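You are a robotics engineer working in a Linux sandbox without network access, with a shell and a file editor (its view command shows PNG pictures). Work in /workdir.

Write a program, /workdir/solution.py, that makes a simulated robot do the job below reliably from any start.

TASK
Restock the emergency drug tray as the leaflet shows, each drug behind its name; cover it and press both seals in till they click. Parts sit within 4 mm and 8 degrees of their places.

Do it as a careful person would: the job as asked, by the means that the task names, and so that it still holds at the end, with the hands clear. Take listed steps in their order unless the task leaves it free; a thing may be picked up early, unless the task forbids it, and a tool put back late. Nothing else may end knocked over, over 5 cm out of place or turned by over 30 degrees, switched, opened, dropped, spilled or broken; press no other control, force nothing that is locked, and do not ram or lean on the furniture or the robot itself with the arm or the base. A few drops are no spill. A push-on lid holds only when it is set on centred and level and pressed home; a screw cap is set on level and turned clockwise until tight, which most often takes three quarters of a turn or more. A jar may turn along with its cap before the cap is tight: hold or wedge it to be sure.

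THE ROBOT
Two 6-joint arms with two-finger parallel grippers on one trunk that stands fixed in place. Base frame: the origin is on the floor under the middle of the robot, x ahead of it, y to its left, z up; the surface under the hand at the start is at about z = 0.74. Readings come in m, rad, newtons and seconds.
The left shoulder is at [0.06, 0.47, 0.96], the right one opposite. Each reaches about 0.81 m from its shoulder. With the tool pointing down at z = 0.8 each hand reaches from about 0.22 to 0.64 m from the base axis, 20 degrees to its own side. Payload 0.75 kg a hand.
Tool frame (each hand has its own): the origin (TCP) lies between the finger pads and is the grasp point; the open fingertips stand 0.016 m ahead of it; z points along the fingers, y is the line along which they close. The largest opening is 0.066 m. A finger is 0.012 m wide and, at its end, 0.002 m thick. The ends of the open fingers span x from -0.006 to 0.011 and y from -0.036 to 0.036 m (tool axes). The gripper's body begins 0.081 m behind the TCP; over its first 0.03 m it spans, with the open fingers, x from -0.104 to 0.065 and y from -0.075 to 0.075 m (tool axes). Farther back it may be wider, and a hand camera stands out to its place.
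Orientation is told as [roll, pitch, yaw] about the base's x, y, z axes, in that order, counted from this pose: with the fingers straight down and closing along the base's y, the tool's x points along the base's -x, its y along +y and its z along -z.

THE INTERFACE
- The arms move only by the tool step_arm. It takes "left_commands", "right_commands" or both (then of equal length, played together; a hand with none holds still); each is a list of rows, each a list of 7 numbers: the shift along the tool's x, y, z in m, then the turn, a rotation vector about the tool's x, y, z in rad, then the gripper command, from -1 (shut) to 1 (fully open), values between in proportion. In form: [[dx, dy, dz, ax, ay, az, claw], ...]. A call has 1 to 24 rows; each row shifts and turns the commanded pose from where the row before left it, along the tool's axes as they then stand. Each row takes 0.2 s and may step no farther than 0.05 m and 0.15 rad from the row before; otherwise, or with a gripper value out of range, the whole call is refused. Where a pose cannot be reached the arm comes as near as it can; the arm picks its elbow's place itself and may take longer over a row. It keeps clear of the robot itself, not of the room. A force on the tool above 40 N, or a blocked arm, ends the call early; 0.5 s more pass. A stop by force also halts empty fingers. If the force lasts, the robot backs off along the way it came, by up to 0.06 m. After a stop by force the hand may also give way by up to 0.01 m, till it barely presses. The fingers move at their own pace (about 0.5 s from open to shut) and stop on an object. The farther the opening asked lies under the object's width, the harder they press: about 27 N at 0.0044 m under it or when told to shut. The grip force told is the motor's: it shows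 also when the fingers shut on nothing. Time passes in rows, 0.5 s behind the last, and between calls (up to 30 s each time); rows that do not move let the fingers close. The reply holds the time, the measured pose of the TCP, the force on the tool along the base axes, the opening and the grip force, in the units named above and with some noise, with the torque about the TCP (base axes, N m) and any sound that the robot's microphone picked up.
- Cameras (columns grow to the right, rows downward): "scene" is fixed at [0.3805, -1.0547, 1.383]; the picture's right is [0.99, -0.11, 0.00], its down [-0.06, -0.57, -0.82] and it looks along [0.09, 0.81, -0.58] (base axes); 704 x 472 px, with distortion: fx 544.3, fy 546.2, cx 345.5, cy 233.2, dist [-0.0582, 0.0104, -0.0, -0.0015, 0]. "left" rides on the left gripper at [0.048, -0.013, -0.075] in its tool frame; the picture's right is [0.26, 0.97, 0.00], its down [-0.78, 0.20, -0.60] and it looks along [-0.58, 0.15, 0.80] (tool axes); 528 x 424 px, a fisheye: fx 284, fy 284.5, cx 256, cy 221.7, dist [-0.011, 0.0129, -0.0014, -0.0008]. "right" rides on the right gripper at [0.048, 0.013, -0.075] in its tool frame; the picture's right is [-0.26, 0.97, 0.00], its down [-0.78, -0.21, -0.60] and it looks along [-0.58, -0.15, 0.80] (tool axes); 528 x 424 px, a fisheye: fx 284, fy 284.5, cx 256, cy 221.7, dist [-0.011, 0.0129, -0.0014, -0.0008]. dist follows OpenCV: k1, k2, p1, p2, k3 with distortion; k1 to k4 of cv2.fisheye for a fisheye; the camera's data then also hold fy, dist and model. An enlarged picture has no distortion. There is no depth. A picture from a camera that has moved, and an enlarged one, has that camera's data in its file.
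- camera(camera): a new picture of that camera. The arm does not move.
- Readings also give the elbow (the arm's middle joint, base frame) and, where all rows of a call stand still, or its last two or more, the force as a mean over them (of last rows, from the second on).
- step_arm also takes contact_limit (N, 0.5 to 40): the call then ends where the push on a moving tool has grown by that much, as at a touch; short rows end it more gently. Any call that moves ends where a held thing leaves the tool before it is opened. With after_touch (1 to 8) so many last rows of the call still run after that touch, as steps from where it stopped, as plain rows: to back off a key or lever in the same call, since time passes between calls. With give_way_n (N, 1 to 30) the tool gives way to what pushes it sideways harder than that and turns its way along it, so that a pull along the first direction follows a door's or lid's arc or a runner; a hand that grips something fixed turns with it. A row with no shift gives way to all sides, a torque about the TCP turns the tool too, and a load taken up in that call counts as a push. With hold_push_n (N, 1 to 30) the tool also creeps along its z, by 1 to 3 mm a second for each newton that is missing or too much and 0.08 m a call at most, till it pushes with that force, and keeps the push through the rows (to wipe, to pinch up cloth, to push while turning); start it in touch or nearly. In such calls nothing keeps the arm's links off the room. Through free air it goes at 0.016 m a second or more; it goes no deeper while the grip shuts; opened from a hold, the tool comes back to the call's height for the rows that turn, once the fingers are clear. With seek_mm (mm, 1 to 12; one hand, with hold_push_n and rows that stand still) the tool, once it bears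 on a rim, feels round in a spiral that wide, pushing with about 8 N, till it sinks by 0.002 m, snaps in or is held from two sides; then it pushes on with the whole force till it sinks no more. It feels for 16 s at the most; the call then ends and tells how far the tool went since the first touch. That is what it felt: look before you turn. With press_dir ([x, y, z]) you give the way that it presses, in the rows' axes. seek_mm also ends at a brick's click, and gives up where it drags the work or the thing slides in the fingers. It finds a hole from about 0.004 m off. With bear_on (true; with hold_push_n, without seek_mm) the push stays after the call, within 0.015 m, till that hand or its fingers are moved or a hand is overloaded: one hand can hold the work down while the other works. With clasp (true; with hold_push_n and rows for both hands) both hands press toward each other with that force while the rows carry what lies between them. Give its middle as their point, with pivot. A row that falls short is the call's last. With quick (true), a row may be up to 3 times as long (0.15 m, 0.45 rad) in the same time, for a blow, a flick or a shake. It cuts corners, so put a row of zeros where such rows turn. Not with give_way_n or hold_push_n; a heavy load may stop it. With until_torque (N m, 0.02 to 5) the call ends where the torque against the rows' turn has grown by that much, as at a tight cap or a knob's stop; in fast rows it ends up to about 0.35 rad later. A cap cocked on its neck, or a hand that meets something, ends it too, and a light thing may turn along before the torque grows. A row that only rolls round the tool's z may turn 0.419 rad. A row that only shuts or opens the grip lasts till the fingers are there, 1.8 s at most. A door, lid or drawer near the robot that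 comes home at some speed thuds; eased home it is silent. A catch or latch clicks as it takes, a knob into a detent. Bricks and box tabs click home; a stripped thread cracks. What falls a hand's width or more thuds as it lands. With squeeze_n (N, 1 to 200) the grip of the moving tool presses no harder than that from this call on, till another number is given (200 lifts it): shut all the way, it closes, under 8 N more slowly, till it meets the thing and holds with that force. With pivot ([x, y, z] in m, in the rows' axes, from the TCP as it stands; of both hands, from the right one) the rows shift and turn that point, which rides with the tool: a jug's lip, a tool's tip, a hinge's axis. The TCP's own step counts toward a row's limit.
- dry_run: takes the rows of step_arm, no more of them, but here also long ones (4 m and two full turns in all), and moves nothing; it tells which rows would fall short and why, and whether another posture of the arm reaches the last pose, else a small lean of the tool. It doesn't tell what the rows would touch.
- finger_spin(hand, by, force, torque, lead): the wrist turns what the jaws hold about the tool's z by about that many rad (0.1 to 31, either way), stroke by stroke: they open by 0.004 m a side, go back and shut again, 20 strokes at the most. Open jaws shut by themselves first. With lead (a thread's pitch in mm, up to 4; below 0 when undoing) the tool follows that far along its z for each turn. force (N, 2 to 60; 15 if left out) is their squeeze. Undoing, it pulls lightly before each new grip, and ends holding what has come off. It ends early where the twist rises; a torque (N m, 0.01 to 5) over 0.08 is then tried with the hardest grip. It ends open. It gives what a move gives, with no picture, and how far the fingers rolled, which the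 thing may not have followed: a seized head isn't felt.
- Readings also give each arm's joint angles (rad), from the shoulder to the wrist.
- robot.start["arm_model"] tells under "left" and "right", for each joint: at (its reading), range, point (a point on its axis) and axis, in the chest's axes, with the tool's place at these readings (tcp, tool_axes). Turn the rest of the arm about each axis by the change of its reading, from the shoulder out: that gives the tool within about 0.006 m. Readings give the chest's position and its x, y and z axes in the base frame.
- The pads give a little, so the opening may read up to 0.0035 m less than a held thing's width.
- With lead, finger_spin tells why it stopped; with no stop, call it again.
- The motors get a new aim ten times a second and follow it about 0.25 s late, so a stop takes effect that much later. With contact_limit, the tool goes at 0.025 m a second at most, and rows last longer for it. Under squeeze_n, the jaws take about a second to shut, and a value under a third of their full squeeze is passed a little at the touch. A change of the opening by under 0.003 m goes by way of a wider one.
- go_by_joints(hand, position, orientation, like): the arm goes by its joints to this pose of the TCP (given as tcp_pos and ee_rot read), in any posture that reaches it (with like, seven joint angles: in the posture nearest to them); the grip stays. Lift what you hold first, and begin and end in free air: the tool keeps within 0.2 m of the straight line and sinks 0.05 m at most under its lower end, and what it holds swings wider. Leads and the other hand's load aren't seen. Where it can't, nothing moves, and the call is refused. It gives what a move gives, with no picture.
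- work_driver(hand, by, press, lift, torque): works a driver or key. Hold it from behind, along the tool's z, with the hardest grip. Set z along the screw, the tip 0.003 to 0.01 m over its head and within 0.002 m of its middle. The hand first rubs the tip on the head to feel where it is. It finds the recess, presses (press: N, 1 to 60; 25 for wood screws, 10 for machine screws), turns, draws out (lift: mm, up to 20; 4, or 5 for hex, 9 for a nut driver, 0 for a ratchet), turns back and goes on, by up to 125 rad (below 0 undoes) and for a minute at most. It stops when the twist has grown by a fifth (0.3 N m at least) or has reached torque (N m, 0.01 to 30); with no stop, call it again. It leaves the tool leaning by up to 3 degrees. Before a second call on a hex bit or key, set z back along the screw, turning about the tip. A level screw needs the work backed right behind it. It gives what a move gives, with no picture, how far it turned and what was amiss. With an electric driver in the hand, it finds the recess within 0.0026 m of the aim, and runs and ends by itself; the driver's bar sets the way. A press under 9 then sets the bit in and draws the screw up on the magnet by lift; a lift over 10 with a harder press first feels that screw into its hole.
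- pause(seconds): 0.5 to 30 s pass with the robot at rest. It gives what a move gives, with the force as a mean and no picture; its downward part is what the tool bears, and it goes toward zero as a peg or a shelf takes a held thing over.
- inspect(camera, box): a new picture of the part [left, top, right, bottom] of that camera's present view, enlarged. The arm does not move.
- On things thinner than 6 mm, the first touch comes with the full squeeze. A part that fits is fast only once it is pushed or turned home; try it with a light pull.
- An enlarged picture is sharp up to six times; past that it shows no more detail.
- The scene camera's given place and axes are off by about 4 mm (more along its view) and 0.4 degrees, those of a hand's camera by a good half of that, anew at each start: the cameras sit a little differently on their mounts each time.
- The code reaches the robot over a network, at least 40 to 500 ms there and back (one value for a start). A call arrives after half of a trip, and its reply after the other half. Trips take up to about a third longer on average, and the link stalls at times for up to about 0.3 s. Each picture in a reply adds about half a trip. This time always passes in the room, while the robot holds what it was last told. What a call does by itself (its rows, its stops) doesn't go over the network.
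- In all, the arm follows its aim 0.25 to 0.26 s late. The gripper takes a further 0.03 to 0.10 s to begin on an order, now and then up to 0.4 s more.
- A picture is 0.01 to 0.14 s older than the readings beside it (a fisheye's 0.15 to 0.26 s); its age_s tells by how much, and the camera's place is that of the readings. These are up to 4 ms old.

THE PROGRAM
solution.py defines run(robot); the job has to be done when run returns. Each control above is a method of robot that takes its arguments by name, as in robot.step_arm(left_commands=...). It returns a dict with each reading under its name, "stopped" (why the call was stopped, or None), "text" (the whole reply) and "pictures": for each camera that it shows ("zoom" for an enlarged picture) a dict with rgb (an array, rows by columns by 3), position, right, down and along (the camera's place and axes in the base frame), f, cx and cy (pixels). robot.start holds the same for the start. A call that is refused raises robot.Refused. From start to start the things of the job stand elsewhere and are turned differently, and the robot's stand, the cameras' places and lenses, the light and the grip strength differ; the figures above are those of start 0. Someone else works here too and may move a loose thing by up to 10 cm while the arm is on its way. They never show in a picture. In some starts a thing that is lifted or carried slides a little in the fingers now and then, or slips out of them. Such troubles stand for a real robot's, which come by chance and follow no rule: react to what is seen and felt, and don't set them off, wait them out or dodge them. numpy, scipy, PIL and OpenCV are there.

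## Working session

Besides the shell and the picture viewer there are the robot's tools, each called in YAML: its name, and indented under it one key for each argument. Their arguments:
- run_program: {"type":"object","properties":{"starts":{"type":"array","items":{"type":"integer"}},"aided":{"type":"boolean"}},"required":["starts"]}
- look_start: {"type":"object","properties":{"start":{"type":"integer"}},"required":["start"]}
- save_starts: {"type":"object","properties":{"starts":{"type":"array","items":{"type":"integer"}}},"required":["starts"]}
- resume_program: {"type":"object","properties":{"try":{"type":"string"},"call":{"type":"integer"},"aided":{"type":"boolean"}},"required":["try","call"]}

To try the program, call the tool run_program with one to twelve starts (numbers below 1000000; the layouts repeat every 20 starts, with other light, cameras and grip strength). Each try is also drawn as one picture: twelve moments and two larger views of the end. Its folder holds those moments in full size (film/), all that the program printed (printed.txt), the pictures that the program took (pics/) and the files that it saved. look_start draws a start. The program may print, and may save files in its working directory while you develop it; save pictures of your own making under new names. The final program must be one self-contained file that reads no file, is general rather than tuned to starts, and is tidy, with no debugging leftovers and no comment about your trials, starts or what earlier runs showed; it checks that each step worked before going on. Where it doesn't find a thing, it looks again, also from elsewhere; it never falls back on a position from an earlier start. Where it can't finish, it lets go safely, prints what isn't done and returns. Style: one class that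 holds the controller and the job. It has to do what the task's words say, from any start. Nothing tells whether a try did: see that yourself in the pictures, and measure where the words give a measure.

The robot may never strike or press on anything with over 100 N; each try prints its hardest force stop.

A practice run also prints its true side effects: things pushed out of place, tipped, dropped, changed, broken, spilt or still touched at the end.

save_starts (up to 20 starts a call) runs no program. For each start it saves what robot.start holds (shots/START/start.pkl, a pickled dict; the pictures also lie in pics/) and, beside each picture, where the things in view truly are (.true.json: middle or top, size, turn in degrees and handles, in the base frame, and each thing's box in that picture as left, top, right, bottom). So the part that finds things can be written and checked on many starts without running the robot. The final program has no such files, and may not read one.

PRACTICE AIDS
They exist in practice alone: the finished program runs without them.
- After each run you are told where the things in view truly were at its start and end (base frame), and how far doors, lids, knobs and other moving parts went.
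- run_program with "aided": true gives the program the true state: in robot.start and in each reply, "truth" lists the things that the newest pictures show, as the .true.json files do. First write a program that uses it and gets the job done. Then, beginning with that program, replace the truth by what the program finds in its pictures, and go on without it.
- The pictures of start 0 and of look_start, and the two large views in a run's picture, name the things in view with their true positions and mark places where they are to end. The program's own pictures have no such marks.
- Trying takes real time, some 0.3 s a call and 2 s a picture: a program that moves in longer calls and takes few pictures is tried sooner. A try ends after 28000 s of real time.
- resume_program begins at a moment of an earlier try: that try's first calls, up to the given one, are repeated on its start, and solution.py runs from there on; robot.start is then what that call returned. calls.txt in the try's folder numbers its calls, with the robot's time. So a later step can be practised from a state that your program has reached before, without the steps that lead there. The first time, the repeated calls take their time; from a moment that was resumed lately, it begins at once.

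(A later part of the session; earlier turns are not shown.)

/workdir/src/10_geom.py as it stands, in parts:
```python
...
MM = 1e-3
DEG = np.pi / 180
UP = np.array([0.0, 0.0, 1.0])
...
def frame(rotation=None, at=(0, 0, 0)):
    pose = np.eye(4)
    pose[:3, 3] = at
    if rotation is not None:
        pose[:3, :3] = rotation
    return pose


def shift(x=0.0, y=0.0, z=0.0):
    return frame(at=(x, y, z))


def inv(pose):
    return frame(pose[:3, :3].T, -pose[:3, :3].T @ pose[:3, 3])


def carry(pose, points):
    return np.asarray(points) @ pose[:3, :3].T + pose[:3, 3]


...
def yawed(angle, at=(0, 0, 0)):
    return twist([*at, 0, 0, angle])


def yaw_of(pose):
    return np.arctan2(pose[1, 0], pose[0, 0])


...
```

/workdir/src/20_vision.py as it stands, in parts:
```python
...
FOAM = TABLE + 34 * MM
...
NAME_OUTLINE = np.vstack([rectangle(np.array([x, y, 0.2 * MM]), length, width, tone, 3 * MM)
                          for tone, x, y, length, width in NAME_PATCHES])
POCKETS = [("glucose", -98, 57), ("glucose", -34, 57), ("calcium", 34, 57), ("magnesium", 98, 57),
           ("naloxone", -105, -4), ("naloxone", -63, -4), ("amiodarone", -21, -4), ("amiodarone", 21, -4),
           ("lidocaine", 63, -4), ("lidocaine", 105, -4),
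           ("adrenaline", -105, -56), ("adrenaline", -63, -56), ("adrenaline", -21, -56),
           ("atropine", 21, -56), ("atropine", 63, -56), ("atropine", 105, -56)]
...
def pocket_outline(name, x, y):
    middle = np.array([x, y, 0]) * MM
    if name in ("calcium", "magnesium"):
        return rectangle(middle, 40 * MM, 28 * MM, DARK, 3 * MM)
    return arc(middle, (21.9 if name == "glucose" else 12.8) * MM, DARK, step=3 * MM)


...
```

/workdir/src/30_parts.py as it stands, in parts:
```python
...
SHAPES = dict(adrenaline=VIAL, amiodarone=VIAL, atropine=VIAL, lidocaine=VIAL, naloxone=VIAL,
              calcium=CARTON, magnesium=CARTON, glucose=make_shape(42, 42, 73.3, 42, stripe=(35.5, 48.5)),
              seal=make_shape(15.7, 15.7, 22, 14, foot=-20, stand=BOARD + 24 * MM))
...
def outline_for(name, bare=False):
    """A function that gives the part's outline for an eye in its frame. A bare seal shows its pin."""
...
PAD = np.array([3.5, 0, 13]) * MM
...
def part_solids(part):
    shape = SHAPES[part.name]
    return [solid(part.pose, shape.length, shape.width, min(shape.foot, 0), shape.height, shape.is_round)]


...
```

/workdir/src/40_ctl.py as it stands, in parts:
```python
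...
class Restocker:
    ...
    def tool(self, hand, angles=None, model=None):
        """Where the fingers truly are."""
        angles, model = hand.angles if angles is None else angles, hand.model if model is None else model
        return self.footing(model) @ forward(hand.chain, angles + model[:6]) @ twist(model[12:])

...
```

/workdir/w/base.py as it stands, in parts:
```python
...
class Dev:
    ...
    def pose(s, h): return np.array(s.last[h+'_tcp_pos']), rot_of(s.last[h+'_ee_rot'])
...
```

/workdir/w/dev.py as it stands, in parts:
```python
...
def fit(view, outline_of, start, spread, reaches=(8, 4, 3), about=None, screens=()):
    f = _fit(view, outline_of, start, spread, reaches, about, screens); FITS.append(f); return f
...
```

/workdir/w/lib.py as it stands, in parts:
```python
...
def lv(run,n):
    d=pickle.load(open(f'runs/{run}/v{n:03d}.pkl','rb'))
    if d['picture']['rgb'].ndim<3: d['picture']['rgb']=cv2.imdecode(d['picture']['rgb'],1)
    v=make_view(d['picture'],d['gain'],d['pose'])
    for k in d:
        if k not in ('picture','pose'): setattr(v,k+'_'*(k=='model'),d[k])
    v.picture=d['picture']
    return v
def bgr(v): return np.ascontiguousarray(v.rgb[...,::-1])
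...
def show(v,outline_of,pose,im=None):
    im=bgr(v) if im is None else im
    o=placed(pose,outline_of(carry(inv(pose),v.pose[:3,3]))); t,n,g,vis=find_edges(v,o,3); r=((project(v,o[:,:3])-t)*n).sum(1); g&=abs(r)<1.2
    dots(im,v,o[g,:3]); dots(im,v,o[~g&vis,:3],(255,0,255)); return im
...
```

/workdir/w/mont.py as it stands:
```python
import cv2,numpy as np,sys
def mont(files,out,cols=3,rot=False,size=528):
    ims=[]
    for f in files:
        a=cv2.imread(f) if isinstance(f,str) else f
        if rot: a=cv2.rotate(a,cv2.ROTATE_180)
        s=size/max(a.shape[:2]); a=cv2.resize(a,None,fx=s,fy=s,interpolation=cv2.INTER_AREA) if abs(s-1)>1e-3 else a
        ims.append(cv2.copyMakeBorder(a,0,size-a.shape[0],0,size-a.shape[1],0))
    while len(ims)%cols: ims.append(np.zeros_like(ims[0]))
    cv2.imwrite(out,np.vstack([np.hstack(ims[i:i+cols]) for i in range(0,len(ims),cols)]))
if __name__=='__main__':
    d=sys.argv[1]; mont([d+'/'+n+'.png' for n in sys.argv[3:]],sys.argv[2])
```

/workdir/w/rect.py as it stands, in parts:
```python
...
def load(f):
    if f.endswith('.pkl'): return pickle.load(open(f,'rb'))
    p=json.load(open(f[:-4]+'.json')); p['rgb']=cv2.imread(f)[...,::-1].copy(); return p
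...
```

run_program:
  starts: [3,4,5,6]
  aided: true

```text
start 3: the program ran to its end; ended at 931 s after 547 calls; force stops 0; side effects: none; picture: runs/015_start3/film.png
truly, at the start (base frame, m): emergency drug tray middle [0.459, -0.256, 0.757], turned -94.0 degrees; adrenaline vial middle [0.383, -0.026, 0.772], turned -115.0 degrees; adrenaline vial middle [0.328, 0.028, 0.772], turned -78.0 degrees; adrenaline vial middle [0.438, 0.082, 0.772], turned -91.0 degrees; atropine vial middle [0.383, 0.136, 0.772], turned -104.0 degrees; atropine vial middle [0.438, -0.026, 0.772], turned -67.0 degrees; atropine vial middle [0.328, 0.136, 0.772], turned -80.0 degrees; naloxone vial middle [0.383, 0.082, 0.772], turned -93.0 degrees; naloxone vial middle [0.438, 0.028, 0.772], turned -106.0 degrees; amiodarone vial middle [0.328, -0.026, 0.772], turned -69.0 degrees; amiodarone vial middle [0.438, 0.136, 0.772], turned -82.0 degrees; lidocaine vial middle [0.328, 0.082, 0.772], turned -95.0 degrees; lidocaine vial middle [0.383, 0.028, 0.772], turned -108.0 degrees; glucose vial middle [0.503, 0.127, 0.782], turned -98.0 degrees; calcium carton middle [0.573, 0.125, 0.779], turned -85.0 degrees; glucose vial middle [0.503, 0.052, 0.782], turned -78.0 degrees
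truly, at the end (base frame, m): emergency drug tray middle [0.459, -0.256, 0.757], turned -94.0 degrees; adrenaline vial middle [0.41, -0.147, 0.78], turned -119.0 degrees; adrenaline vial middle [0.407, -0.188, 0.78], turned -60.0 degrees; adrenaline vial middle [0.405, -0.231, 0.78], turned -97.0 degrees; atropine vial middle [0.397, -0.357, 0.78], turned -106.0 degrees; atropine vial middle [0.402, -0.272, 0.78], turned -49.0 degrees; atropine vial middle [0.4, -0.315, 0.78], turned -82.0 degrees; naloxone vial middle [0.458, -0.193, 0.78], turned -96.0 degrees; naloxone vial middle [0.462, -0.15, 0.78], turned -109.0 degrees; amiodarone vial middle [0.456, -0.234, 0.78], turned -73.0 degrees; amiodarone vial middle [0.453, -0.276, 0.78], turned -59.0 degrees; lidocaine vial middle [0.451, -0.317, 0.78], turned -93.0 degrees; lidocaine vial middle [0.447, -0.359, 0.78], turned -101.0 degrees; glucose vial middle [0.517, -0.225, 0.79], turned -81.0 degrees; calcium carton middle [0.514, -0.293, 0.787], turned -94.0 degrees; glucose vial middle [0.521, -0.161, 0.79], turned -81.0 degrees

start 4: the program ran to its end; ended at 1084 s after 553 calls; force stops 0; side effects: none; picture: runs/015_start4/film.png
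truly, at the start (base frame, m): emergency drug tray middle [0.479, -0.244, 0.757], turned -88.0 degrees; adrenaline vial middle [0.383, -0.026, 0.772], turned -115.0 degrees; adrenaline vial middle [0.328, 0.028, 0.772], turned -78.0 degrees; adrenaline vial middle [0.438, 0.082, 0.772], turned -91.0 degrees; atropine vial middle [0.383, 0.136, 0.772], turned -104.0 degrees; atropine vial middle [0.438, -0.026, 0.772], turned -67.0 degrees; atropine vial middle [0.328, 0.136, 0.772], turned -80.0 degrees; naloxone vial middle [0.383, 0.082, 0.772], turned -93.0 degrees; naloxone vial middle [0.438, 0.028, 0.772], turned -106.0 degrees; amiodarone vial middle [0.328, -0.026, 0.772], turned -69.0 degrees; amiodarone vial middle [0.438, 0.136, 0.772], turned -82.0 degrees; lidocaine vial middle [0.328, 0.082, 0.772], turned -95.0 degrees; lidocaine vial middle [0.383, 0.028, 0.772], turned -108.0 degrees; glucose vial middle [0.503, 0.127, 0.782], turned -98.0 degrees; calcium carton middle [0.573, 0.125, 0.779], turned -85.0 degrees; glucose vial middle [0.503, 0.052, 0.782], turned -78.0 degrees
truly, at the end (base frame, m): emergency drug tray middle [0.479, -0.244, 0.757], turned -88.0 degrees; adrenaline vial middle [0.42, -0.14, 0.78], turned -113.0 degrees; adrenaline vial middle [0.42, -0.182, 0.78], turned -57.0 degrees; adrenaline vial middle [0.421, -0.225, 0.78], turned -89.0 degrees; atropine vial middle [0.426, -0.35, 0.78], turned -94.0 degrees; atropine vial middle [0.423, -0.266, 0.78], turned -45.0 degrees; atropine vial middle [0.425, -0.308, 0.78], turned -82.0 degrees; naloxone vial middle [0.472, -0.18, 0.78], turned -106.0 degrees; naloxone vial middle [0.471, -0.139, 0.78], turned -105.0 degrees; amiodarone vial middle [0.473, -0.224, 0.78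], turned -57.0 degrees; amiodarone vial middle [0.475, -0.265, 0.78], turned -82.0 degrees; lidocaine vial middle [0.477, -0.306, 0.78], turned -93.0 degrees; lidocaine vial middle [0.479, -0.349, 0.78], turned -97.0 degrees; glucose vial middle [0.534, -0.207, 0.79], turned -87.0 degrees; calcium carton middle [0.537, -0.276, 0.787], turned -88.0 degrees; glucose vial middle [0.532, -0.143, 0.79], turned -77.0 degrees

start 5: the program ran to its end; ended at 844 s after 524 calls; force stops 0; side effects: none; picture: runs/015_start5/film.png
truly, at the start (base frame, m): emergency drug tray middle [0.447, -0.264, 0.757], turned -76.0 degrees; adrenaline vial middle [0.383, -0.026, 0.772], turned -115.0 degrees; adrenaline vial middle [0.328, 0.028, 0.772], turned -78.0 degrees; adrenaline vial middle [0.438, 0.082, 0.772], turned -91.0 degrees; atropine vial middle [0.383, 0.136, 0.772], turned -104.0 degrees; atropine vial middle [0.438, -0.026, 0.772], turned -67.0 degrees; atropine vial middle [0.328, 0.136, 0.772], turned -80.0 degrees; naloxone vial middle [0.383, 0.082, 0.772], turned -93.0 degrees; naloxone vial middle [0.438, 0.028, 0.772], turned -106.0 degrees; amiodarone vial middle [0.328, -0.026, 0.772], turned -69.0 degrees; amiodarone vial middle [0.438, 0.136, 0.772], turned -82.0 degrees; lidocaine vial middle [0.328, 0.082, 0.772], turned -95.0 degrees; lidocaine vial middle [0.383, 0.028, 0.772], turned -108.0 degrees; glucose vial middle [0.503, 0.127, 0.782], turned -98.0 degrees; calcium carton middle [0.573, 0.125, 0.779], turned -85.0 degrees; glucose vial middle [0.503, 0.052, 0.782], turned -78.0 degrees
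truly, at the end (base frame, m): emergency drug tray middle [0.447, -0.264, 0.757], turned -76.0 degrees; adrenaline vial middle [0.368, -0.176, 0.78], turned -101.0 degrees; adrenaline vial middle [0.378, -0.218, 0.78], turned -40.0 degrees; adrenaline vial middle [0.388, -0.258, 0.78], turned -77.0 degrees; atropine vial middle [0.418, -0.379, 0.78], turned -90.0 degrees; atropine vial middle [0.398, -0.299, 0.78], turned -33.0 degrees; atropine vial middle [0.409, -0.34, 0.78], turned -66.0 degrees; naloxone vial middle [0.428, -0.204, 0.78], turned -79.0 degrees; naloxone vial middle [0.417, -0.164, 0.78], turned -96.0 degrees; amiodarone vial middle [0.439, -0.244, 0.78], turned -40.0 degrees; amiodarone vial middle [0.448, -0.285, 0.78], turned -39.0 degrees; lidocaine vial middle [0.458, -0.326, 0.78], turned -81.0 degrees; lidocaine vial middle [0.469, -0.367, 0.78], turned -84.0 degrees; glucose vial middle [0.494, -0.218, 0.79], turned -73.0 degrees; calcium carton middle [0.51, -0.284, 0.787], turned -76.0 degrees; glucose vial middle [0.479, -0.155, 0.79], turned -64.0 degrees

start 6: the program ran to its end; ended at 865 s after 479 calls; force stops 0; side effects: none; picture: runs/015_start6/film.png
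truly, at the start (base frame, m): emergency drug tray middle [0.46, -0.252, 0.757], turned -90.0 degrees; adrenaline vial middle [0.383, -0.026, 0.772], turned -115.0 degrees; adrenaline vial middle [0.328, 0.028, 0.772], turned -78.0 degrees; adrenaline vial middle [0.438, 0.082, 0.772], turned -91.0 degrees; atropine vial middle [0.383, 0.136, 0.772], turned -104.0 degrees; atropine vial middle [0.438, -0.026, 0.772], turned -67.0 degrees; atropine vial middle [0.328, 0.136, 0.772], turned -80.0 degrees; naloxone vial middle [0.383, 0.082, 0.772], turned -93.0 degrees; naloxone vial middle [0.438, 0.028, 0.772], turned -106.0 degrees; amiodarone vial middle [0.328, -0.026, 0.772], turned -69.0 degrees; amiodarone vial middle [0.438, 0.136, 0.772], turned -82.0 degrees; lidocaine vial middle [0.328, 0.082, 0.772], turned -95.0 degrees; lidocaine vial middle [0.383, 0.028, 0.772], turned -108.0 degrees; glucose vial middle [0.503, 0.127, 0.782], turned -98.0 degrees; calcium carton middle [0.573, 0.125, 0.779], turned -85.0 degrees; glucose vial middle [0.503, 0.052, 0.782], turned -78.0 degrees
truly, at the end (base frame, m): emergency drug tray middle [0.46, -0.252, 0.757], turned -90.0 degrees; adrenaline vial middle [0.404, -0.147, 0.78], turned -116.0 degrees; adrenaline vial middle [0.404, -0.188, 0.78], turned -57.0 degrees; adrenaline vial middle [0.404, -0.23, 0.78], turned -92.0 degrees; atropine vial middle [0.404, -0.356, 0.78], turned -104.0 degrees; atropine vial middle [0.404, -0.272, 0.78], turned -48.0 degrees; atropine vial middle [0.404, -0.314, 0.78], turned -80.0 degrees; naloxone vial middle [0.456, -0.188, 0.78], turned -123.0 degrees; naloxone vial middle [0.456, -0.146, 0.78], turned -106.0 degrees; amiodarone vial middle [0.456, -0.23, 0.78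], turned -59.0 degrees; amiodarone vial middle [0.456, -0.272, 0.78], turned -82.0 degrees; lidocaine vial middle [0.456, -0.314, 0.78], turned -95.0 degrees; lidocaine vial middle [0.456, -0.356, 0.78], turned -108.0 degrees; glucose vial middle [0.517, -0.217, 0.79], turned -88.0 degrees; calcium carton middle [0.517, -0.285, 0.787], turned -90.0 degrees; glucose vial middle [0.517, -0.153, 0.79], turned -78.0 degrees
```

```bash
cd /workdir; for s in 3 4 5 6; do echo == $s; grep -E "TROUBLE|NOTE|check|cover sits|bear|Error|real" runs/015_start$s/out.txt | cut -c1-260; done
```

```text
== 3
[458 t800 v77] check gl0.00/0.0! gl0.65/1.4 ca0.81/0.5 ma0.72/0.6 na0.76/1.4 na0.84/2.9 am0.69/0.9 am0.86/0.9 li0.57/2.5 li0.80/3.5! ad0.81/1.2 ad1.00/2.3 ad1.00/1.2 at0.98/0.5 at0.90/3.6! at0.76/1.3
[458 t800 v77] TROUBLE not every drug sits in its pocket | run work
[461 t803 v78] check gl0.00/0.0! gl0.71/1.4 ca0.83/0.6 ma0.77/0.7 na0.70/1.0 na0.87/2.9 am0.66/0.9 am0.88/0.4 li0.57/2.5 li0.81/3.4! ad0.84/1.2 ad1.00/2.5 ad1.00/1.3 at0.96/0.3 at0.78/0.4 at0.94/2.7
[487 t842 v90] TROUBLE no glucose is to be seen | run work stock fetch
[490 t846 v91] check gl0.11/0.5! gl0.72/1.3 ca0.84/0.3 ma0.74/0.5 na0.73/0.8 na0.79/2.6 am0.72/0.7 am0.86/0.4 li0.59/2.3 li0.84/3.8! ad0.81/1.0 ad0.98/2.1 ad1.00/1.2 at0.98/0.5 at0.76/0.5 at0.88/2.6
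[516 t886 v103] TROUBLE no glucose is to be seen | run work stock fetch
[519 t889 v104] check gl0.00/0.0! gl0.66/1.6 ca0.82/0.6 ma0.77/0.8 na0.70/1.2 na0.86/2.8 am0.58/1.6 am0.86/0.3 li0.61/2.5 li0.82/3.3! ad0.81/1.1 ad1.00/2.2 ad1.00/1.3 at0.96/0.3 at0.76/2.3 at0.76/0.4
[545 t929 v116] TROUBLE no glucose is to be seen | run work stock fetch
[547 t931 v116] real 1552 cpu 99
== 4
[464 t922 v81] check gl0.00/0.0! gl0.69/2.4 ca0.89/0.7 ma0.77/0.8 na0.74/1.8 na0.63/1.4 am0.56/2.7 am0.96/0.9 li0.98/0.7 li0.94/1.7 ad0.84/1.4 ad1.00/1.6 ad1.00/1.2 at0.96/0.4 at0.92/0.5 at0.94/4.7!
[464 t922 v81] TROUBLE not every drug sits in its pocket | run work
[467 t926 v82] check gl0.00/0.0! gl0.71/2.7 ca0.88/0.8 ma0.74/0.8 na0.76/1.9 na0.63/0.7 am0.62/2.5 am0.86/0.6 li1.00/0.6 li0.67/3.0! ad0.81/1.6 ad1.00/1.6 ad1.00/1.2 at0.96/0.3 at0.96/0.4 at0.92/4.6!
[493 t976 v94] TROUBLE no glucose is to be seen | run work stock fetch
[496 t980 v95] check gl0.00/0.0! gl0.61/2.0 ca0.86/0.8 ma0.80/0.8 na0.74/1.9 na0.62/1.0 am0.80/0.4 am0.88/0.5 li0.98/0.5 li0.92/1.7 ad0.86/1.3 ad1.00/1.6 ad1.00/1.1 at0.94/0.4 at0.92/0.5 at0.94/4.7!
[522 t1028 v107] TROUBLE no glucose is to be seen | run work stock fetch
[525 t1032 v108] check gl0.00/0.0! gl0.63/3.1! ca0.87/0.7 ma0.87/0.8 na0.74/1.1 na0.61/0.7 am0.80/0.5 am0.84/0.7 li1.00/0.6 li0.92/2.0 ad0.82/1.7 ad1.00/1.5 ad1.00/0.9 at0.96/0.5 at0.82/0.6 at0.92/4.9!
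[551 t1080 v120] TROUBLE no glucose is to be seen | run work stock fetch
[553 t1084 v120] real 1807 cpu 107
== 5
[435 t721 v71] check gl0.52/1.4 gl0.61/2.1 ca0.96/0.5 ma0.67/0.3 na0.79/1.9 na0.94/2.4 am0.80/0.8 am1.00/0.4 li0.71/3.2! li0.75/1.4 ad0.82/1.7 ad0.94/1.3 ad1.00/0.2 at0.96/0.4 at0.86/0.9 at0.94/3.8!
[435 t721 v71] TROUBLE not every drug sits in its pocket | run work
[438 t723 v72] check gl0.35/1.0! gl0.56/2.7 ca0.98/0.4 ma0.68/1.7 na0.78/1.7 na0.92/2.2 am0.78/0.7 am1.00/0.4 li0.74/3.3! li0.75/1.5 ad0.84/1.4 ad0.94/0.9 ad1.00/0.2 at0.94/0.3 at0.84/1.2 at0.94/3.6!
[464 t762 v84] TROUBLE no glucose is to be seen | run work stock fetch
[467 t764 v85] check gl0.42/1.2! gl0.54/2.1 ca0.91/0.6 ma0.63/1.8 na0.83/1.6 na0.64/2.3 am0.80/0.9 am1.00/1.2 li0.72/3.4! li0.74/1.4 ad0.83/1.7 ad0.94/1.3 ad0.98/0.2 at0.96/0.4 at0.88/1.2 at0.96/3.5!
[493 t802 v97] TROUBLE no glucose is to be seen | run work stock fetch
[496 t805 v98] check gl0.28/1.0! gl0.57/2.7 ca0.88/0.5 ma0.70/1.6 na0.78/1.8 na0.68/2.1 am0.86/1.1 am1.00/1.3 li0.74/3.4! li0.75/1.7 ad0.84/1.9 ad0.94/1.2 ad1.00/0.1 at0.96/0.5 at0.90/1.4 at0.62/2.4
[522 t842 v110] TROUBLE no glucose is to be seen | run work stock fetch
[524 t844 v110] real 1429 cpu 101
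== 6
[390 t719 v69] check gl0.00/0.0! gl0.69/2.0 ca0.89/0.6 ma0.71/0.4 na0.81/1.3 na0.73/1.1 am0.74/0.4 am0.84/0.4 li0.94/1.9 li0.77/3.7! ad0.85/1.3 ad0.96/1.5 ad1.00/1.0 at0.96/0.4 at0.68/0.6 at0.96/4.7!
[390 t719 v69] TROUBLE not every drug sits in its pocket | run work
[393 t722 v70] check gl0.00/0.0! gl0.71/1.8 ca0.93/0.8 ma0.78/0.5 na0.82/1.4 na0.74/1.0 am0.72/0.5 am0.96/0.6 li0.62/2.1 li0.79/3.1! ad0.85/1.3 ad0.98/1.5 ad1.00/1.1 at0.98/0.4 at0.78/0.6 at0.94/4.8!
[419 t767 v82] TROUBLE no glucose is to be seen | run work stock fetch
[422 t770 v83] check gl0.00/0.0! gl0.73/1.8 ca0.93/0.5 ma0.78/0.4 na0.81/1.1 na0.79/1.5 am0.74/0.7 am0.84/0.5 li0.90/1.9 li0.84/4.0! ad0.86/1.3 ad0.96/1.6 ad1.00/1.2 at0.96/0.4 at0.76/0.6 at0.96/4.3!
[448 t815 v95] TROUBLE no glucose is to be seen | run work stock fetch
[451 t818 v96] check gl0.00/0.0! gl0.77/1.6 ca0.91/0.5 ma0.74/0.5 na0.79/1.3 na0.71/1.0 am0.66/0.7 am0.86/0.6 li0.98/2.9 li0.82/2.7 ad0.85/1.2 ad0.94/1.9 ad1.00/1.1 at0.98/0.4 at0.76/0.8 at0.94/4.5!
[477 t862 v108] TROUBLE no glucose is to be seen | run work stock fetch
[479 t865 v108] real 1390 cpu 98
```

View /workdir/runs/015_start3/film.png

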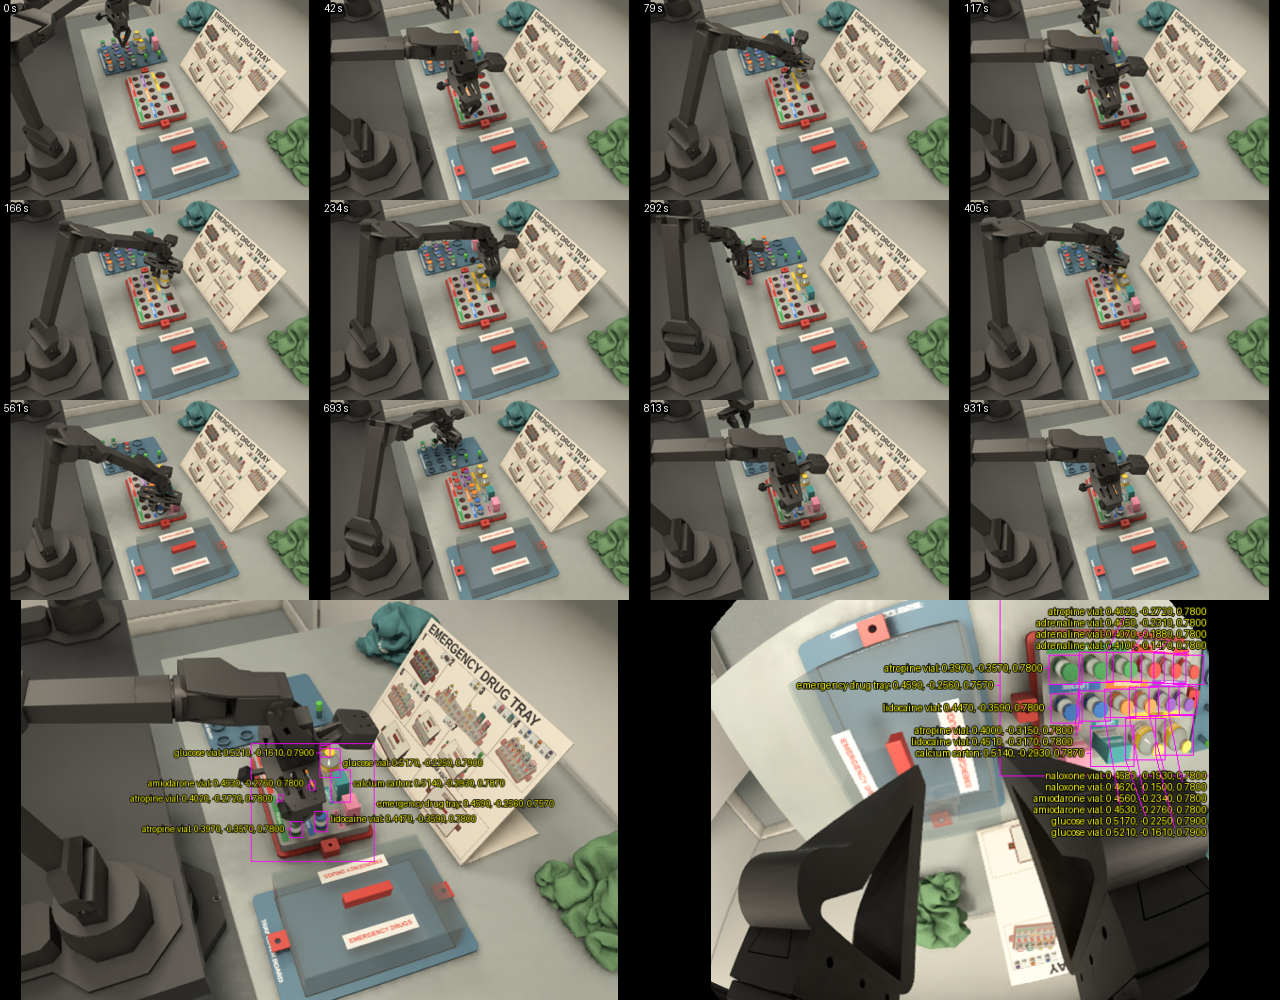

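```bash
cd /workdir; sed -n 12,200p runs/015_start4/out.txt | grep -vE "  tray|  glide|survey" | cut -c1-170 | head -120; python3 - <<'E'
exec(open('w/lib.py').read())
ims=[]
for r,n in (('015_start3',77),('015_start4',81),('015_start5',71)):
    v=lv(r,n); im=bgr(v).copy()
    for name,x,y in POCKETS:
        P=v.tray@shift(x*MM,y*MM,-.02); f=fit(v,outline_for(name),P,[1,1,1,2,2,.01],(8,5,3)); show(v,outline_for(name),f.pose,im)
    ims.append(cv2.resize(im,(660,660)))
cv2.imwrite('w/a.png',np.hstack(ims))
E
```

```text
[ 18 t37 v9] tray [ 472.7 -244.9  774. ] -89.0
[ 29 t69 v12]   home [2.1 0.7 2.6] [-0.7 -1.5  0.2] [-1.4 -2.6 -6.3]
[ 31 t73 v12] seize right glucose [498.9  52.  746.8] tilt 0.52 head 0.87 gap 41.0 moved [ 0.   0.1 -0.3]
[ 35 t79 v13]   load 1 120 0.91 [ 0.1 -0.2 -0.2] [ 0.7  0.5 -0. ]
[ 37 t82 v14]   load 1 124 0.94 [ 0.   0.1 -0. ] [ 0.1 -0.   0. ]
[ 41 t92 v14]   home [0.3 1.2 0.1] [-1.3 -1.8 -1.7] [-1.   0.2 -0.1] [ 0.4 -0.2  0.4]
[ 42 t93 v14] inserted glucose head 0.89
[ 54 t122 v16]   home [-0.5 -2.7  3.8] [-1.9 -1.7 -1.9] [ 0.1 -0.5 -0.1]
[ 56 t126 v16] seize left glucose [499.8 125.8 745.3] tilt 0.3 head -0.53 gap 41.0 moved [ 0.8  0.7 -0.6]
[ 61 t135 v17]   load 1 123 0.97 [0.9 0.7 0.3] [-0.4 -0.5 -0. ]
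[ 70 t156 v18]   home [3.4 0.1 2.9] [ 0.7 -0.1  0.2]
[ 72 t160 v18] seize right glucose [304.8 -87.8 740.7] tilt 0.3 head 0.52 gap 40.8 moved [-0.2  0.1 -0.4]
[ 76 t167 v19]   load 1 116 0.91 [-0.3 -0.5 -0.1] [0.  0.4 0. ]
[ 78 t170 v20]   load 1 110 0.87 [ 0. -0.  0.] [-0.  0.  0.]
[ 81 t177 v20]   home [-1.3 -0.7 -1.3] [ 1.1 -0.1 -0.8] [-0.3  0.4 -0.6]
[ 82 t178 v20] inserted glucose head 0.72
[ 91 t198 v21]   home [-2.7 -1.6 -1.6] [-0.5  1.1 -1. ]
[ 93 t201 v21] seize left calcium [569.  122.7 746.2] tilt 0.38 head 0.07 gap 36.8 moved [ 0.3 -0.  -0.6]
[100 t214 v22]   load 1 60 0.94 [0.3 1.9 0.2] [ 1.2 -0.3 -0.2]
[110 t237 v23]   home [1.8 0.3 2.2] [ 1.9 -0.9  0.3] [1.5 0.7 0.4]
[112 t241 v23] seize right calcium [298.8 -84.8 741.1] tilt 0.22 head -0.35 gap 36.8 moved [-0.1 -0.2 -0.3]
[116 t248 v24]   load 1 63 0.94 [-1.  -0.4 -0.2] [-0.2  0.9  0.8]
[118 t251 v25]   load 1 63 0.94 [-0.1 -0.   0.1] [0.  0.1 0.1]
[120 t256 v25]   home [-1.8 -0.6 -3.1] [-0.6  0.3 -0.5]
[121 t257 v25] inserted calcium head 0.01
[130 t276 v26]   home [-5.2 -7.2  0.9] [-0. -1.  1.]
[132 t279 v26] seize left magnesium [568.6  49.2 746.2] tilt 0.52 head -0.09 gap 37.1 moved [-0.2  0.9 -0.7]
[139 t292 v27]   load 1 64 0.94 [-0.1  1.2  0.5] [0.6 0.1 0. ]
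[149 t314 v28]   home [2.8 1.1 2.9] [ 1.  -1.4  0.5] [-0.   0.2 -0.7]
[151 t318 v28] seize right magnesium [302.4 -87.  741.3] tilt 0.23 head -0.16 gap 36.9 moved [-0.1 -0.2 -0.2]
[155 t325 v29]   load 1 70 0.93 [-1.1 -1.  -0. ] [-1.   1.   0.4]
[157 t328 v30]   load 1 74 0.99 [0.  0.1 0. ] [ 0.1 -0.1  0. ]
[159 t333 v30]   home [-2.6  1.3 -1.7] [-0.7 -0.3  0.1]
[160 t335 v30] inserted magnesium head 0.01
[168 t353 v31]   home [ 2.2 -0.7 -0.1] [ 0.7  0.4 -0.9]
[170 t357 v31] seize right naloxone [433.   29.2 746.8] tilt 0.38 head 0.17 gap 22.4 moved [-0.1 -1.2 -1.7]
[174 t363 v32]   load 1 73 0.85 [-0.2 -0.3  0. ] [0.9 0.2 0. ]
[176 t366 v33]   load 1 74 0.87 [0.  0.  0.1] [ 0.1 -0.   0. ]
[177 t369 v33]   home [-0.1 -0.5 -0.8]
[178 t371 v33] inserted naloxone head 0.19
[186 t388 v34]   home [ 2.8 -1.5 -3.1] [ 0.6 -0.9  0.1]
[188 t391 v34] seize right naloxone [378.4  83.2 747. ] tilt 0.38 head 1.22 gap 22.4 moved [ 0.1  0.9 -0.9]
[192 t398 v35]   load 1 79 0.89 [-0.9  0.2 -2.6] [ 0.5  0.9 -0. ]
[194 t401 v36]   load 1 76 0.84 [0.1 0.  0. ] [ 0.1 -0.2 -0. ]
[195 t404 v36]   home [-0.4  0.4  0.8]
[196 t406 v36] inserted naloxone head 1.07
[204 t423 v37]   home [ 3.3  0.3 -0.3] [-0.4  0.4  1.1]
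[206 t426 v37] seize right amiodarone [322.1 -23.7 747.5] tilt 0.3 head 0.7 gap 22.8 moved [ 0.   0.3 -0.5]
[210 t433 v38]   load 1 86 0.88 [ 0.4  0.4 -0.2] [ 1.3 -0.6 -0. ]
[212 t436 v39]   load 1 71 0.74 [0.3 0.1 0.1] [ 0.2 -0.4  0. ]
[213 t439 v39]   home [0.  0.5 1.4]
[217 t444 v40]   load 1 90 0.91 [ 0.1 -0.4 -0.1] [-0.7 -0.2  0. ]
[219 t447 v41]   load 1 75 0.77 [0.  0.1 0.1] [ 0.2 -0.  -0. ]
[222 t455 v41]   home [ 0.7 -0.3  0.7] [-0.1  0.8 -0.3] [-0.7  0.5  0.7]
[223 t456 v41] inserted amiodarone head 0.89
[232 t475 v42]   home [ 4.2  0.5 -2. ] [ 0.  -2.1  0.2] [ 1.  -0.   1.7]
[234 t478 v42] seize right amiodarone [434.  136.7 747. ] tilt 0.68 head 1.22 gap 22.5 moved [-0.1 -0.1 -0.4]
[238 t486 v43]   load 1 89 0.93 [ 0.5 -0.5  0. ] [0.5 1.5 0. ]
[240 t489 v44]   load 1 87 0.91 [ 0.  -0.1  0.1] [-0.   0.2 -0. ]
[243 t496 v44]   home [0.1 2.  2.1] [1.4 0.3 1.9] [ 0.5 -0.4  1.2]
[247 t501 v45]   load 1 79 0.82 [ 1.7 -0.5  0.2] [-1.  -2.9 -0. ]
[249 t505 v46]   load 1 83 0.86 [ 0.2 -0.   0.1] [ 0.1 -0.2 -0. ]
[252 t512 v46]   home [1.6 1.5 3.1] [ 0.1  0.9 -0.3] [ 0.1 -0.5  0.1]
[253 t514 v46] inserted amiodarone head 1.24
[261 t532 v47]   home [1.  3.  2.3] [-0.6 -0.1 -0.4]
[263 t535 v47] seize right lidocaine [321.3  79.9 747.3] tilt 0.3 head 1.05 gap 22.5 moved [-0.  -0.1 -0.7]
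[267 t542 v48]   load 1 79 0.87 [ 0.6 -0.6 -0.1] [0.2 0.6 0. ]
[269 t546 v49]   load 1 71 0.82 [ 0.1 -0.2  0.4] [ 0.   0.2 -0. ]
[271 t551 v49]   home [0.4 0.6 0.9] [0.6 0.1 0.8]
[275 t556 v50]   load 1 82 0.9 [-0.1  0.2 -0.4] [-0.  -0.3 -0. ]
[277 t559 v51]   load 1 73 0.83 [ 0.1 -0.1  0.3] [-0.1  0.1 -0. ]
[279 t564 v51]   home [-0.9 -0.6  1.4] [-0.2  0.1 -0.8]
[280 t566 v51] inserted lidocaine head 1.07
[288 t583 v52]   home [ 5.5 -1.4  0.9] [-0.4  0.6  0.9]
[290 t586 v52] seize right lidocaine [376.7  25.4 746.1] tilt 0.14 head 0.87 gap 22.8 moved [ 1.1 -0.  -0. ]
[294 t594 v53]   load 1 89 0.91 [ 0.6 -0.2  1.4] [ 0.6 -0.8 -0. ]
[296 t597 v54]   load 1 86 0.88 [0.  0.  0.2] [ 0.1  0.1 -0. ]
[298 t602 v54]   home [-1.  -0.5  1. ] [-0.5  0.1  0.8]
[299 t604 v54] inserted lidocaine head 1.06
[308 t626 v55]   home [3.7 0.4 0.9] [-1.4 -0.9  1.1] [-0.5 -2.  -0.3]
[310 t629 v55] seize right adrenaline [376.5 -28.4 747.1] tilt 0.22 head 0.53 gap 22.3 moved [ 0.5 -0.5 -0.5]
[314 t635 v56]   load 1 85 0.97 [-0.1 -0.5 -0.5] [ 0.1  0.3 -0. ]
[316 t638 v57]   load 1 78 0.85 [-0.  -0.   0.1] [ 0. -0. -0.]
[321 t650 v57]   home [0.7 0.9 2.3] [ 0.5 -1.3  0.7] [-0.8 -0.7  0. ] [-1.2 -0.4 -0.5] [-0.6 -0.8 -0.4]
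[322 t651 v57] inserted adrenaline head 0.55
[330 t668 v58]   home [-1.   1.9  1.3] [-0.  -0.5  0.6]
[332 t671 v58] seize right adrenaline [321.   26.  747.9] tilt 0.3 head 0.52 gap 22.6 moved [-0.5 -1.1 -1.9]
[336 t678 v59]   load 1 78 0.88 [-1.1 -0.2 -0. ] [-0.1  1.9  0. ]
[338 t681 v60]   load 1 72 0.79 [0.2 0.1 0. ] [ 0.2 -0.5 -0. ]
[342 t691 v60]   home [ 1.  -1.   3.8] [-0.5 -0.8 -1.7] [ 1.  -0.2 -0.9] [-0.4  0.7  0.4]
[346 t696 v61]   load 1 80 0.87 [-0.1 -0.1 -0. ] [-0.2  0.3 -0. ]
[348 t699 v62]   load 1 66 0.75 [0.1 0.  0.1] [ 0.2 -0.1  0. ]
[353 t711 v62]   home [ 1.4 -0.3  1.6] [ 0.5 -1.4  0.8] [-0.3 -1.2 -0.2] [-1.1  0.6 -0.5] [-0.4  0.1 -0.6]
[354 t712 v62] inserted adrenaline head 0.88
[362 t728 v63]   home [ 1.2 -0.8 -1.3] [-0.5  0.4  1.6]
[364 t731 v63] seize right adrenaline [431.9  78.4 747.8] tilt 0.45 head 0.87 gap 22.4 moved [ 0.3 -0.4 -0.5]
[368 t738 v64]   load 1 79 0.87 [-0.3 -0.  -0.9] [0.9 1.1 0. ]
[370 t742 v65]   load 1 81 0.9 [ 0.  -0.1  0.1] [-0.1  0.1  0. ]
[373 t749 v65]   home [0.7 0.4 2.5] [ 0.8 -1.   0.2] [-0.7  0.1  1.2]
[374 t750 v65] inserted adrenaline head 0.9
[381 t765 v66]   home [ 0.8 -0.7 -1.1]
[383 t768 v66] seize right atropine [433.3 -29.1 746.5] tilt 0.3 head 0.52 gap 22.5 moved [ 0.2  0.1 -0.9]
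[387 t775 v67]   load 1 74 0.85 [ 0.2 -0.3  0.1] [ 0.7 -0.1 -0. ]
[389 t779 v68]   load 1 70 0.78 [ 0.  0. -0.] [ 0.  -0.1  0. ]
[394 t790 v68]   home [-3.1 -1.7  0.4] [-0.2  1.1 -0.2] [2.5 1.4 1.5] [1.4 0.  0.6] [ 0.1  0.8 -0.4]
```

View /workdir/w/a.png

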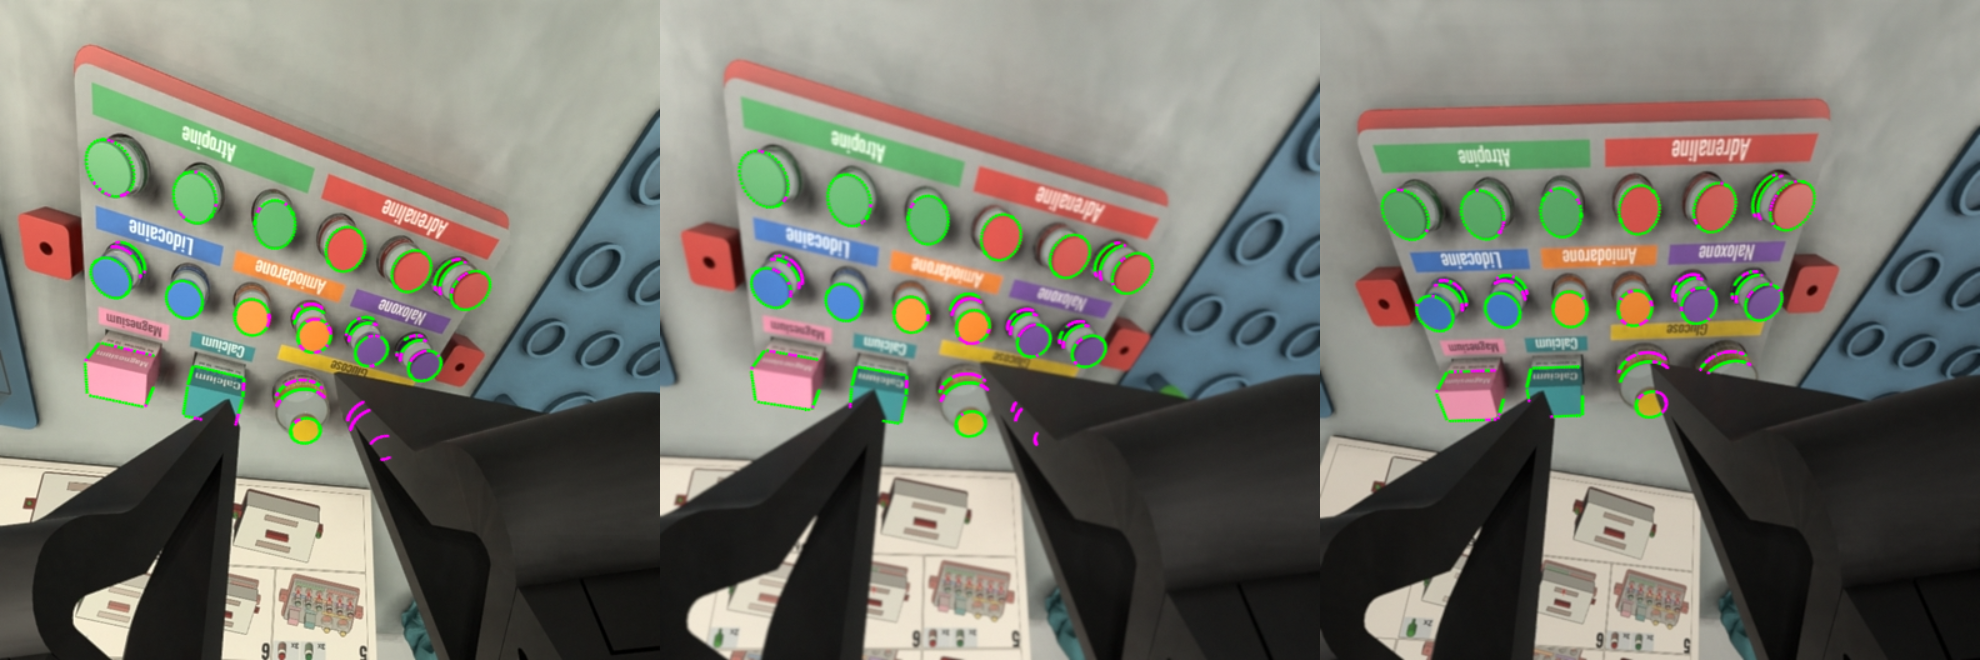

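```bash
cd /workdir; cat > w/ins.py <<'E'
import sys,re,glob
for f in sorted(sum((glob.glob(f'runs/{a}*/out.txt') for a in sys.argv[1:]),[])):
    L=open(f).read().split('\n'); n=0; seiz=''
    for i,l in enumerate(L):
        if 'seize' in l: seiz=' '.join(l.split('seize')[1].split()[:2])+' tilt'+l.split('tilt')[1][:16]
        if '  glide' in l and '  home' in L[i-1] and '  tray' in L[i-2]:
            n+=1
            if 'inserted' not in L[i+1]: print(f[5:-8],l[:16],seiz,'home',L[i-1][L[i-1].rfind('['):],'glide',l.split('glide')[1])
    print(f,n,'attempts')
E
python3 w/ins.py 015
```

```text
015_start3 [ 40 t79 v14]    right glucose tilt 0.6 head 0.88 g home [-0.2  0.6 -0.8] glide  [1.1 1.8 5.6] F [-2.8, -3.1, 9.4]
015_start3 [ 90 t169 v22]   right glucose tilt 0.3 head 0.53 g home [-0.   0.1  0.6] glide  [1.  0.6 4.8] F [-1.5, -2.6, 10.9]
015_start3 [266 t471 v48]   right amiodarone tilt 0.3 head 0.53 g home [0.5 0.2 0.8] glide  [1.8 1.6 6.1] F [-3.0, -2.1, 13.7]
015_start3 [359 t632 v62]   right adrenaline tilt 0.3 head 0.53 g home [-0.2  1.8 -0.5] glide  [0.6 1.7 5.6] F [-1.4, -2.9, 12.0]
runs/015_start3/out.txt 20 attempts
015_start4 [214 t440 v39]   right amiodarone tilt 0.3 head 0.7 ga home [0.  0.5 1.4] glide  [0.4 1.3 5.4] F [-1.5, -2.0, 9.6]
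015_start4 [244 t498 v44]   right amiodarone tilt 0.68 head 1.22  home [ 0.5 -0.4  1.2] glide  [0.8 1.4 5.5] F [-5.8, -4.1, 12.1]
015_start4 [272 t552 v49]   right lidocaine tilt 0.3 head 1.05 g home [0.6 0.1 0.8] glide  [ 0.8 -0.   5.2] F [-4.1, -3.2, 13.3]
015_start4 [343 t692 v60]   right adrenaline tilt 0.3 head 0.52 g home [-0.4  0.7  0.4] glide  [0.4 0.7 5.1] F [-2.1, -2.5, 12.1]
015_start4 [395 t792 v68]   right atropine tilt 0.3 head 0.52 g home [ 0.1  0.8 -0.4] glide  [1.2 1.9 5.5] F [-2.9, -4.0, 15.0]
015_start4 [421 t843 v73]   right atropine tilt 0.44 head 1.05  home [-0.5  0.4  1.3] glide  [0.4 0.8 5.3] F [-4.0, -3.5, 13.2]
015_start4 [451 t902 v78]   right atropine tilt 0.6 head 0.87 g home [-0.3  0.2  1.3] glide  [1.  1.3 5.9] F [-7.3, -5.1, 17.1]
runs/015_start4/out.txt 23 attempts
015_start5 [113 t198 v25]   right calcium tilt 0.22 head -0.34 home [0.2 0.1 1. ] glide  [ 0.5 -0.2  5.8] F [-4.1, -1.2, 11.7]
runs/015_start5/out.txt 17 attempts
015_start6 [114 t222 v25]   right calcium tilt 0.23 head -0.35 home [0.8 0.2 0.4] glide  [3.2 1.2 6.6] F [0.7, -1.7, 10.4]
runs/015_start6/out.txt 17 attempts
```

```bash
cd /workdir; cat > w/bias.py <<'E'
exec(open('w/lib.py').read())
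np.set_printoptions(precision=2)
rows=[]
for run in sorted(sum((glob.glob(f'runs/{a}*') for a in sys.argv[1:]),[])):
    run=run[5:]; log=pickle.load(open(f'runs/{run}/log.pkl','rb'))
    N=len(glob.glob(f'runs/{run}/v*.pkl'))
    for n in range(10,N+1):
        d=pickle.load(open(f'runs/{run}/v{n:03d}.pkl','rb'))
        if not d['load'] or d['side']!='right' or not d['truth'] or d['load'] not in SHAPES or d['load'] in('seal','magnesium'): continue
        P=d['tool']@d['hold']
        if P[2,3]>.80 or P[2,3]<.765: continue
        v=lv(run,n); T=v.truth
        tr=[t for t in T if 'tray' in t['name']]; c=[t for t in T if d['load'] in t['name'] and t['centre'][2]>.795]
        if not tr or not c: continue
        if not rows: print(tr[0],c[0])
        pad=v.tool@frame(at=PAD); f=fit(v,outline_for(v.load),P,[3,.5,3,.6,5,.6],(6,4,3),about=pad)
        o=np.vstack([NAME_OUTLINE]+[pocket_outline(*p) for p in POCKETS if p not in v.stocked])
        sc=[b for (nm,_,_),q in v.stocked.items() for b in part_solids(Record(name=nm,pose=v.tray@q))]+part_solids(Record(name=v.load,pose=f.pose))
        g=fit(v,lambda e:o,v.tray,[1.5,1.5,1,.2,.2,.2],(10,6,4,3),screens=sc,about=frame(v.tray[:3,:3],np.r_[P[:2,3],FOAM]))
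        est=carry(inv(g.pose)@f.pose,SHAPES[v.load].height/2*UP)
        TT=yawed(tr[0]['yaw']*DEG,[*tr[0]['centre'][:2],FOAM]); true=carry(inv(TT),c[0]['centre'])
        h=np.arctan2(-v.tool[0,1],v.tool[1,1]); e=yawed(yaw_of(TT)-h)[:3,:3]@(est-true)*1e3
        ax=yawed(-h)[:3,:3]@f.pose[:3,2]
        rows.append((v.load,np.arccos(-v.tool[2,2]),*e,ax[0]/DEG,ax[1]/DEG,f.share))
for kind in (('glucose',),('calcium',),('adrenaline',),('atropine',),('naloxone',),('amiodarone',),('lidocaine',)):
    a=np.array([r[1:] for r in rows if r[0] in kind]); print(kind,len(a),'mean',a.mean(0),'sd',a.std(0))
a=np.array([r[1:] for r in rows if r[0] not in('glucose','calcium')])
for lo,hi in((0,.25),(.25,.35),(.35,.5),(.5,1)):
    m=(a[:,0]>=lo)&(a[:,0]<hi); print(lo,m.sum(),a[m].mean(0),a[m].std(0))
E
python3 w/bias.py 015
```

```text
{'name': 'emergency drug tray', 'centre': [0.459, -0.256, 0.757], 'size': [0.332, 0.196, 0.034], 'yaw': -94.0, 'tilt': 0, 'foot_top_z': [0.74, 0.774]} {'name': 'glucose vial', 'centre': [0.521, -0.161, 0.816], 'size': [0.042, 0.042, 0.073], 'yaw': -81.0, 'tilt': 0, 'foot_top_z': [0.779, 0.853]}
('glucose',) 10 mean [ 0.44 -0.33 -0.24 -0.24 -0.12 -0.15  0.88] sd [0.15 0.47 0.39 0.34 0.14 0.24 0.04]
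('calcium',) 6 mean [ 0.24 -0.7  -0.    0.28  0.15 -0.48  0.9 ] sd [0.   0.32 0.16 0.35 0.24 0.13 0.03]
('adrenaline',) 14 mean [ 0.33 -0.49  0.01 -0.14 -0.21  0.14  0.82] sd [0.11 0.58 0.31 0.32 0.24 0.4  0.04]
('atropine',) 15 mean [ 0.47 -0.75  0.11  0.02 -0.36  0.19  0.74] sd [0.12 0.56 0.32 0.33 0.63 0.46 0.05]
('naloxone',) 8 mean [ 0.37 -0.67 -0.07 -0.08  0.01 -0.03  0.82] sd [0.02 0.52 0.35 0.28 0.28 0.22 0.05]
('amiodarone',) 11 mean [ 0.41 -0.56 -0.04  0.11 -0.28 -0.06  0.82] sd [0.17 0.25 0.29 0.19 0.46 0.33 0.06]
('lidocaine',) 9 mean [ 0.24 -0.44  0.21 -0.06 -0.6   0.2   0.86] sd [0.07 0.35 0.56 0.32 0.29 0.27 0.04]
0 8 [ 0.19 -0.31  0.21 -0.12 -0.4   0.21  0.86] [0.03 0.61 0.44 0.33 0.29 0.19 0.04]
0.25 23 [ 0.3  -0.5  -0.02  0.06 -0.34  0.18  0.8 ] [0.02 0.3  0.36 0.3  0.33 0.37 0.04]
0.35 14 [ 0.4  -0.56 -0.04 -0.15 -0.27 -0.01  0.81] [0.05 0.45 0.31 0.27 0.59 0.27 0.08]
0.5 12 [ 0.59 -0.98  0.18 -0.01 -0.14  0.    0.77] [0.06 0.55 0.35 0.29 0.56 0.52 0.07]
```

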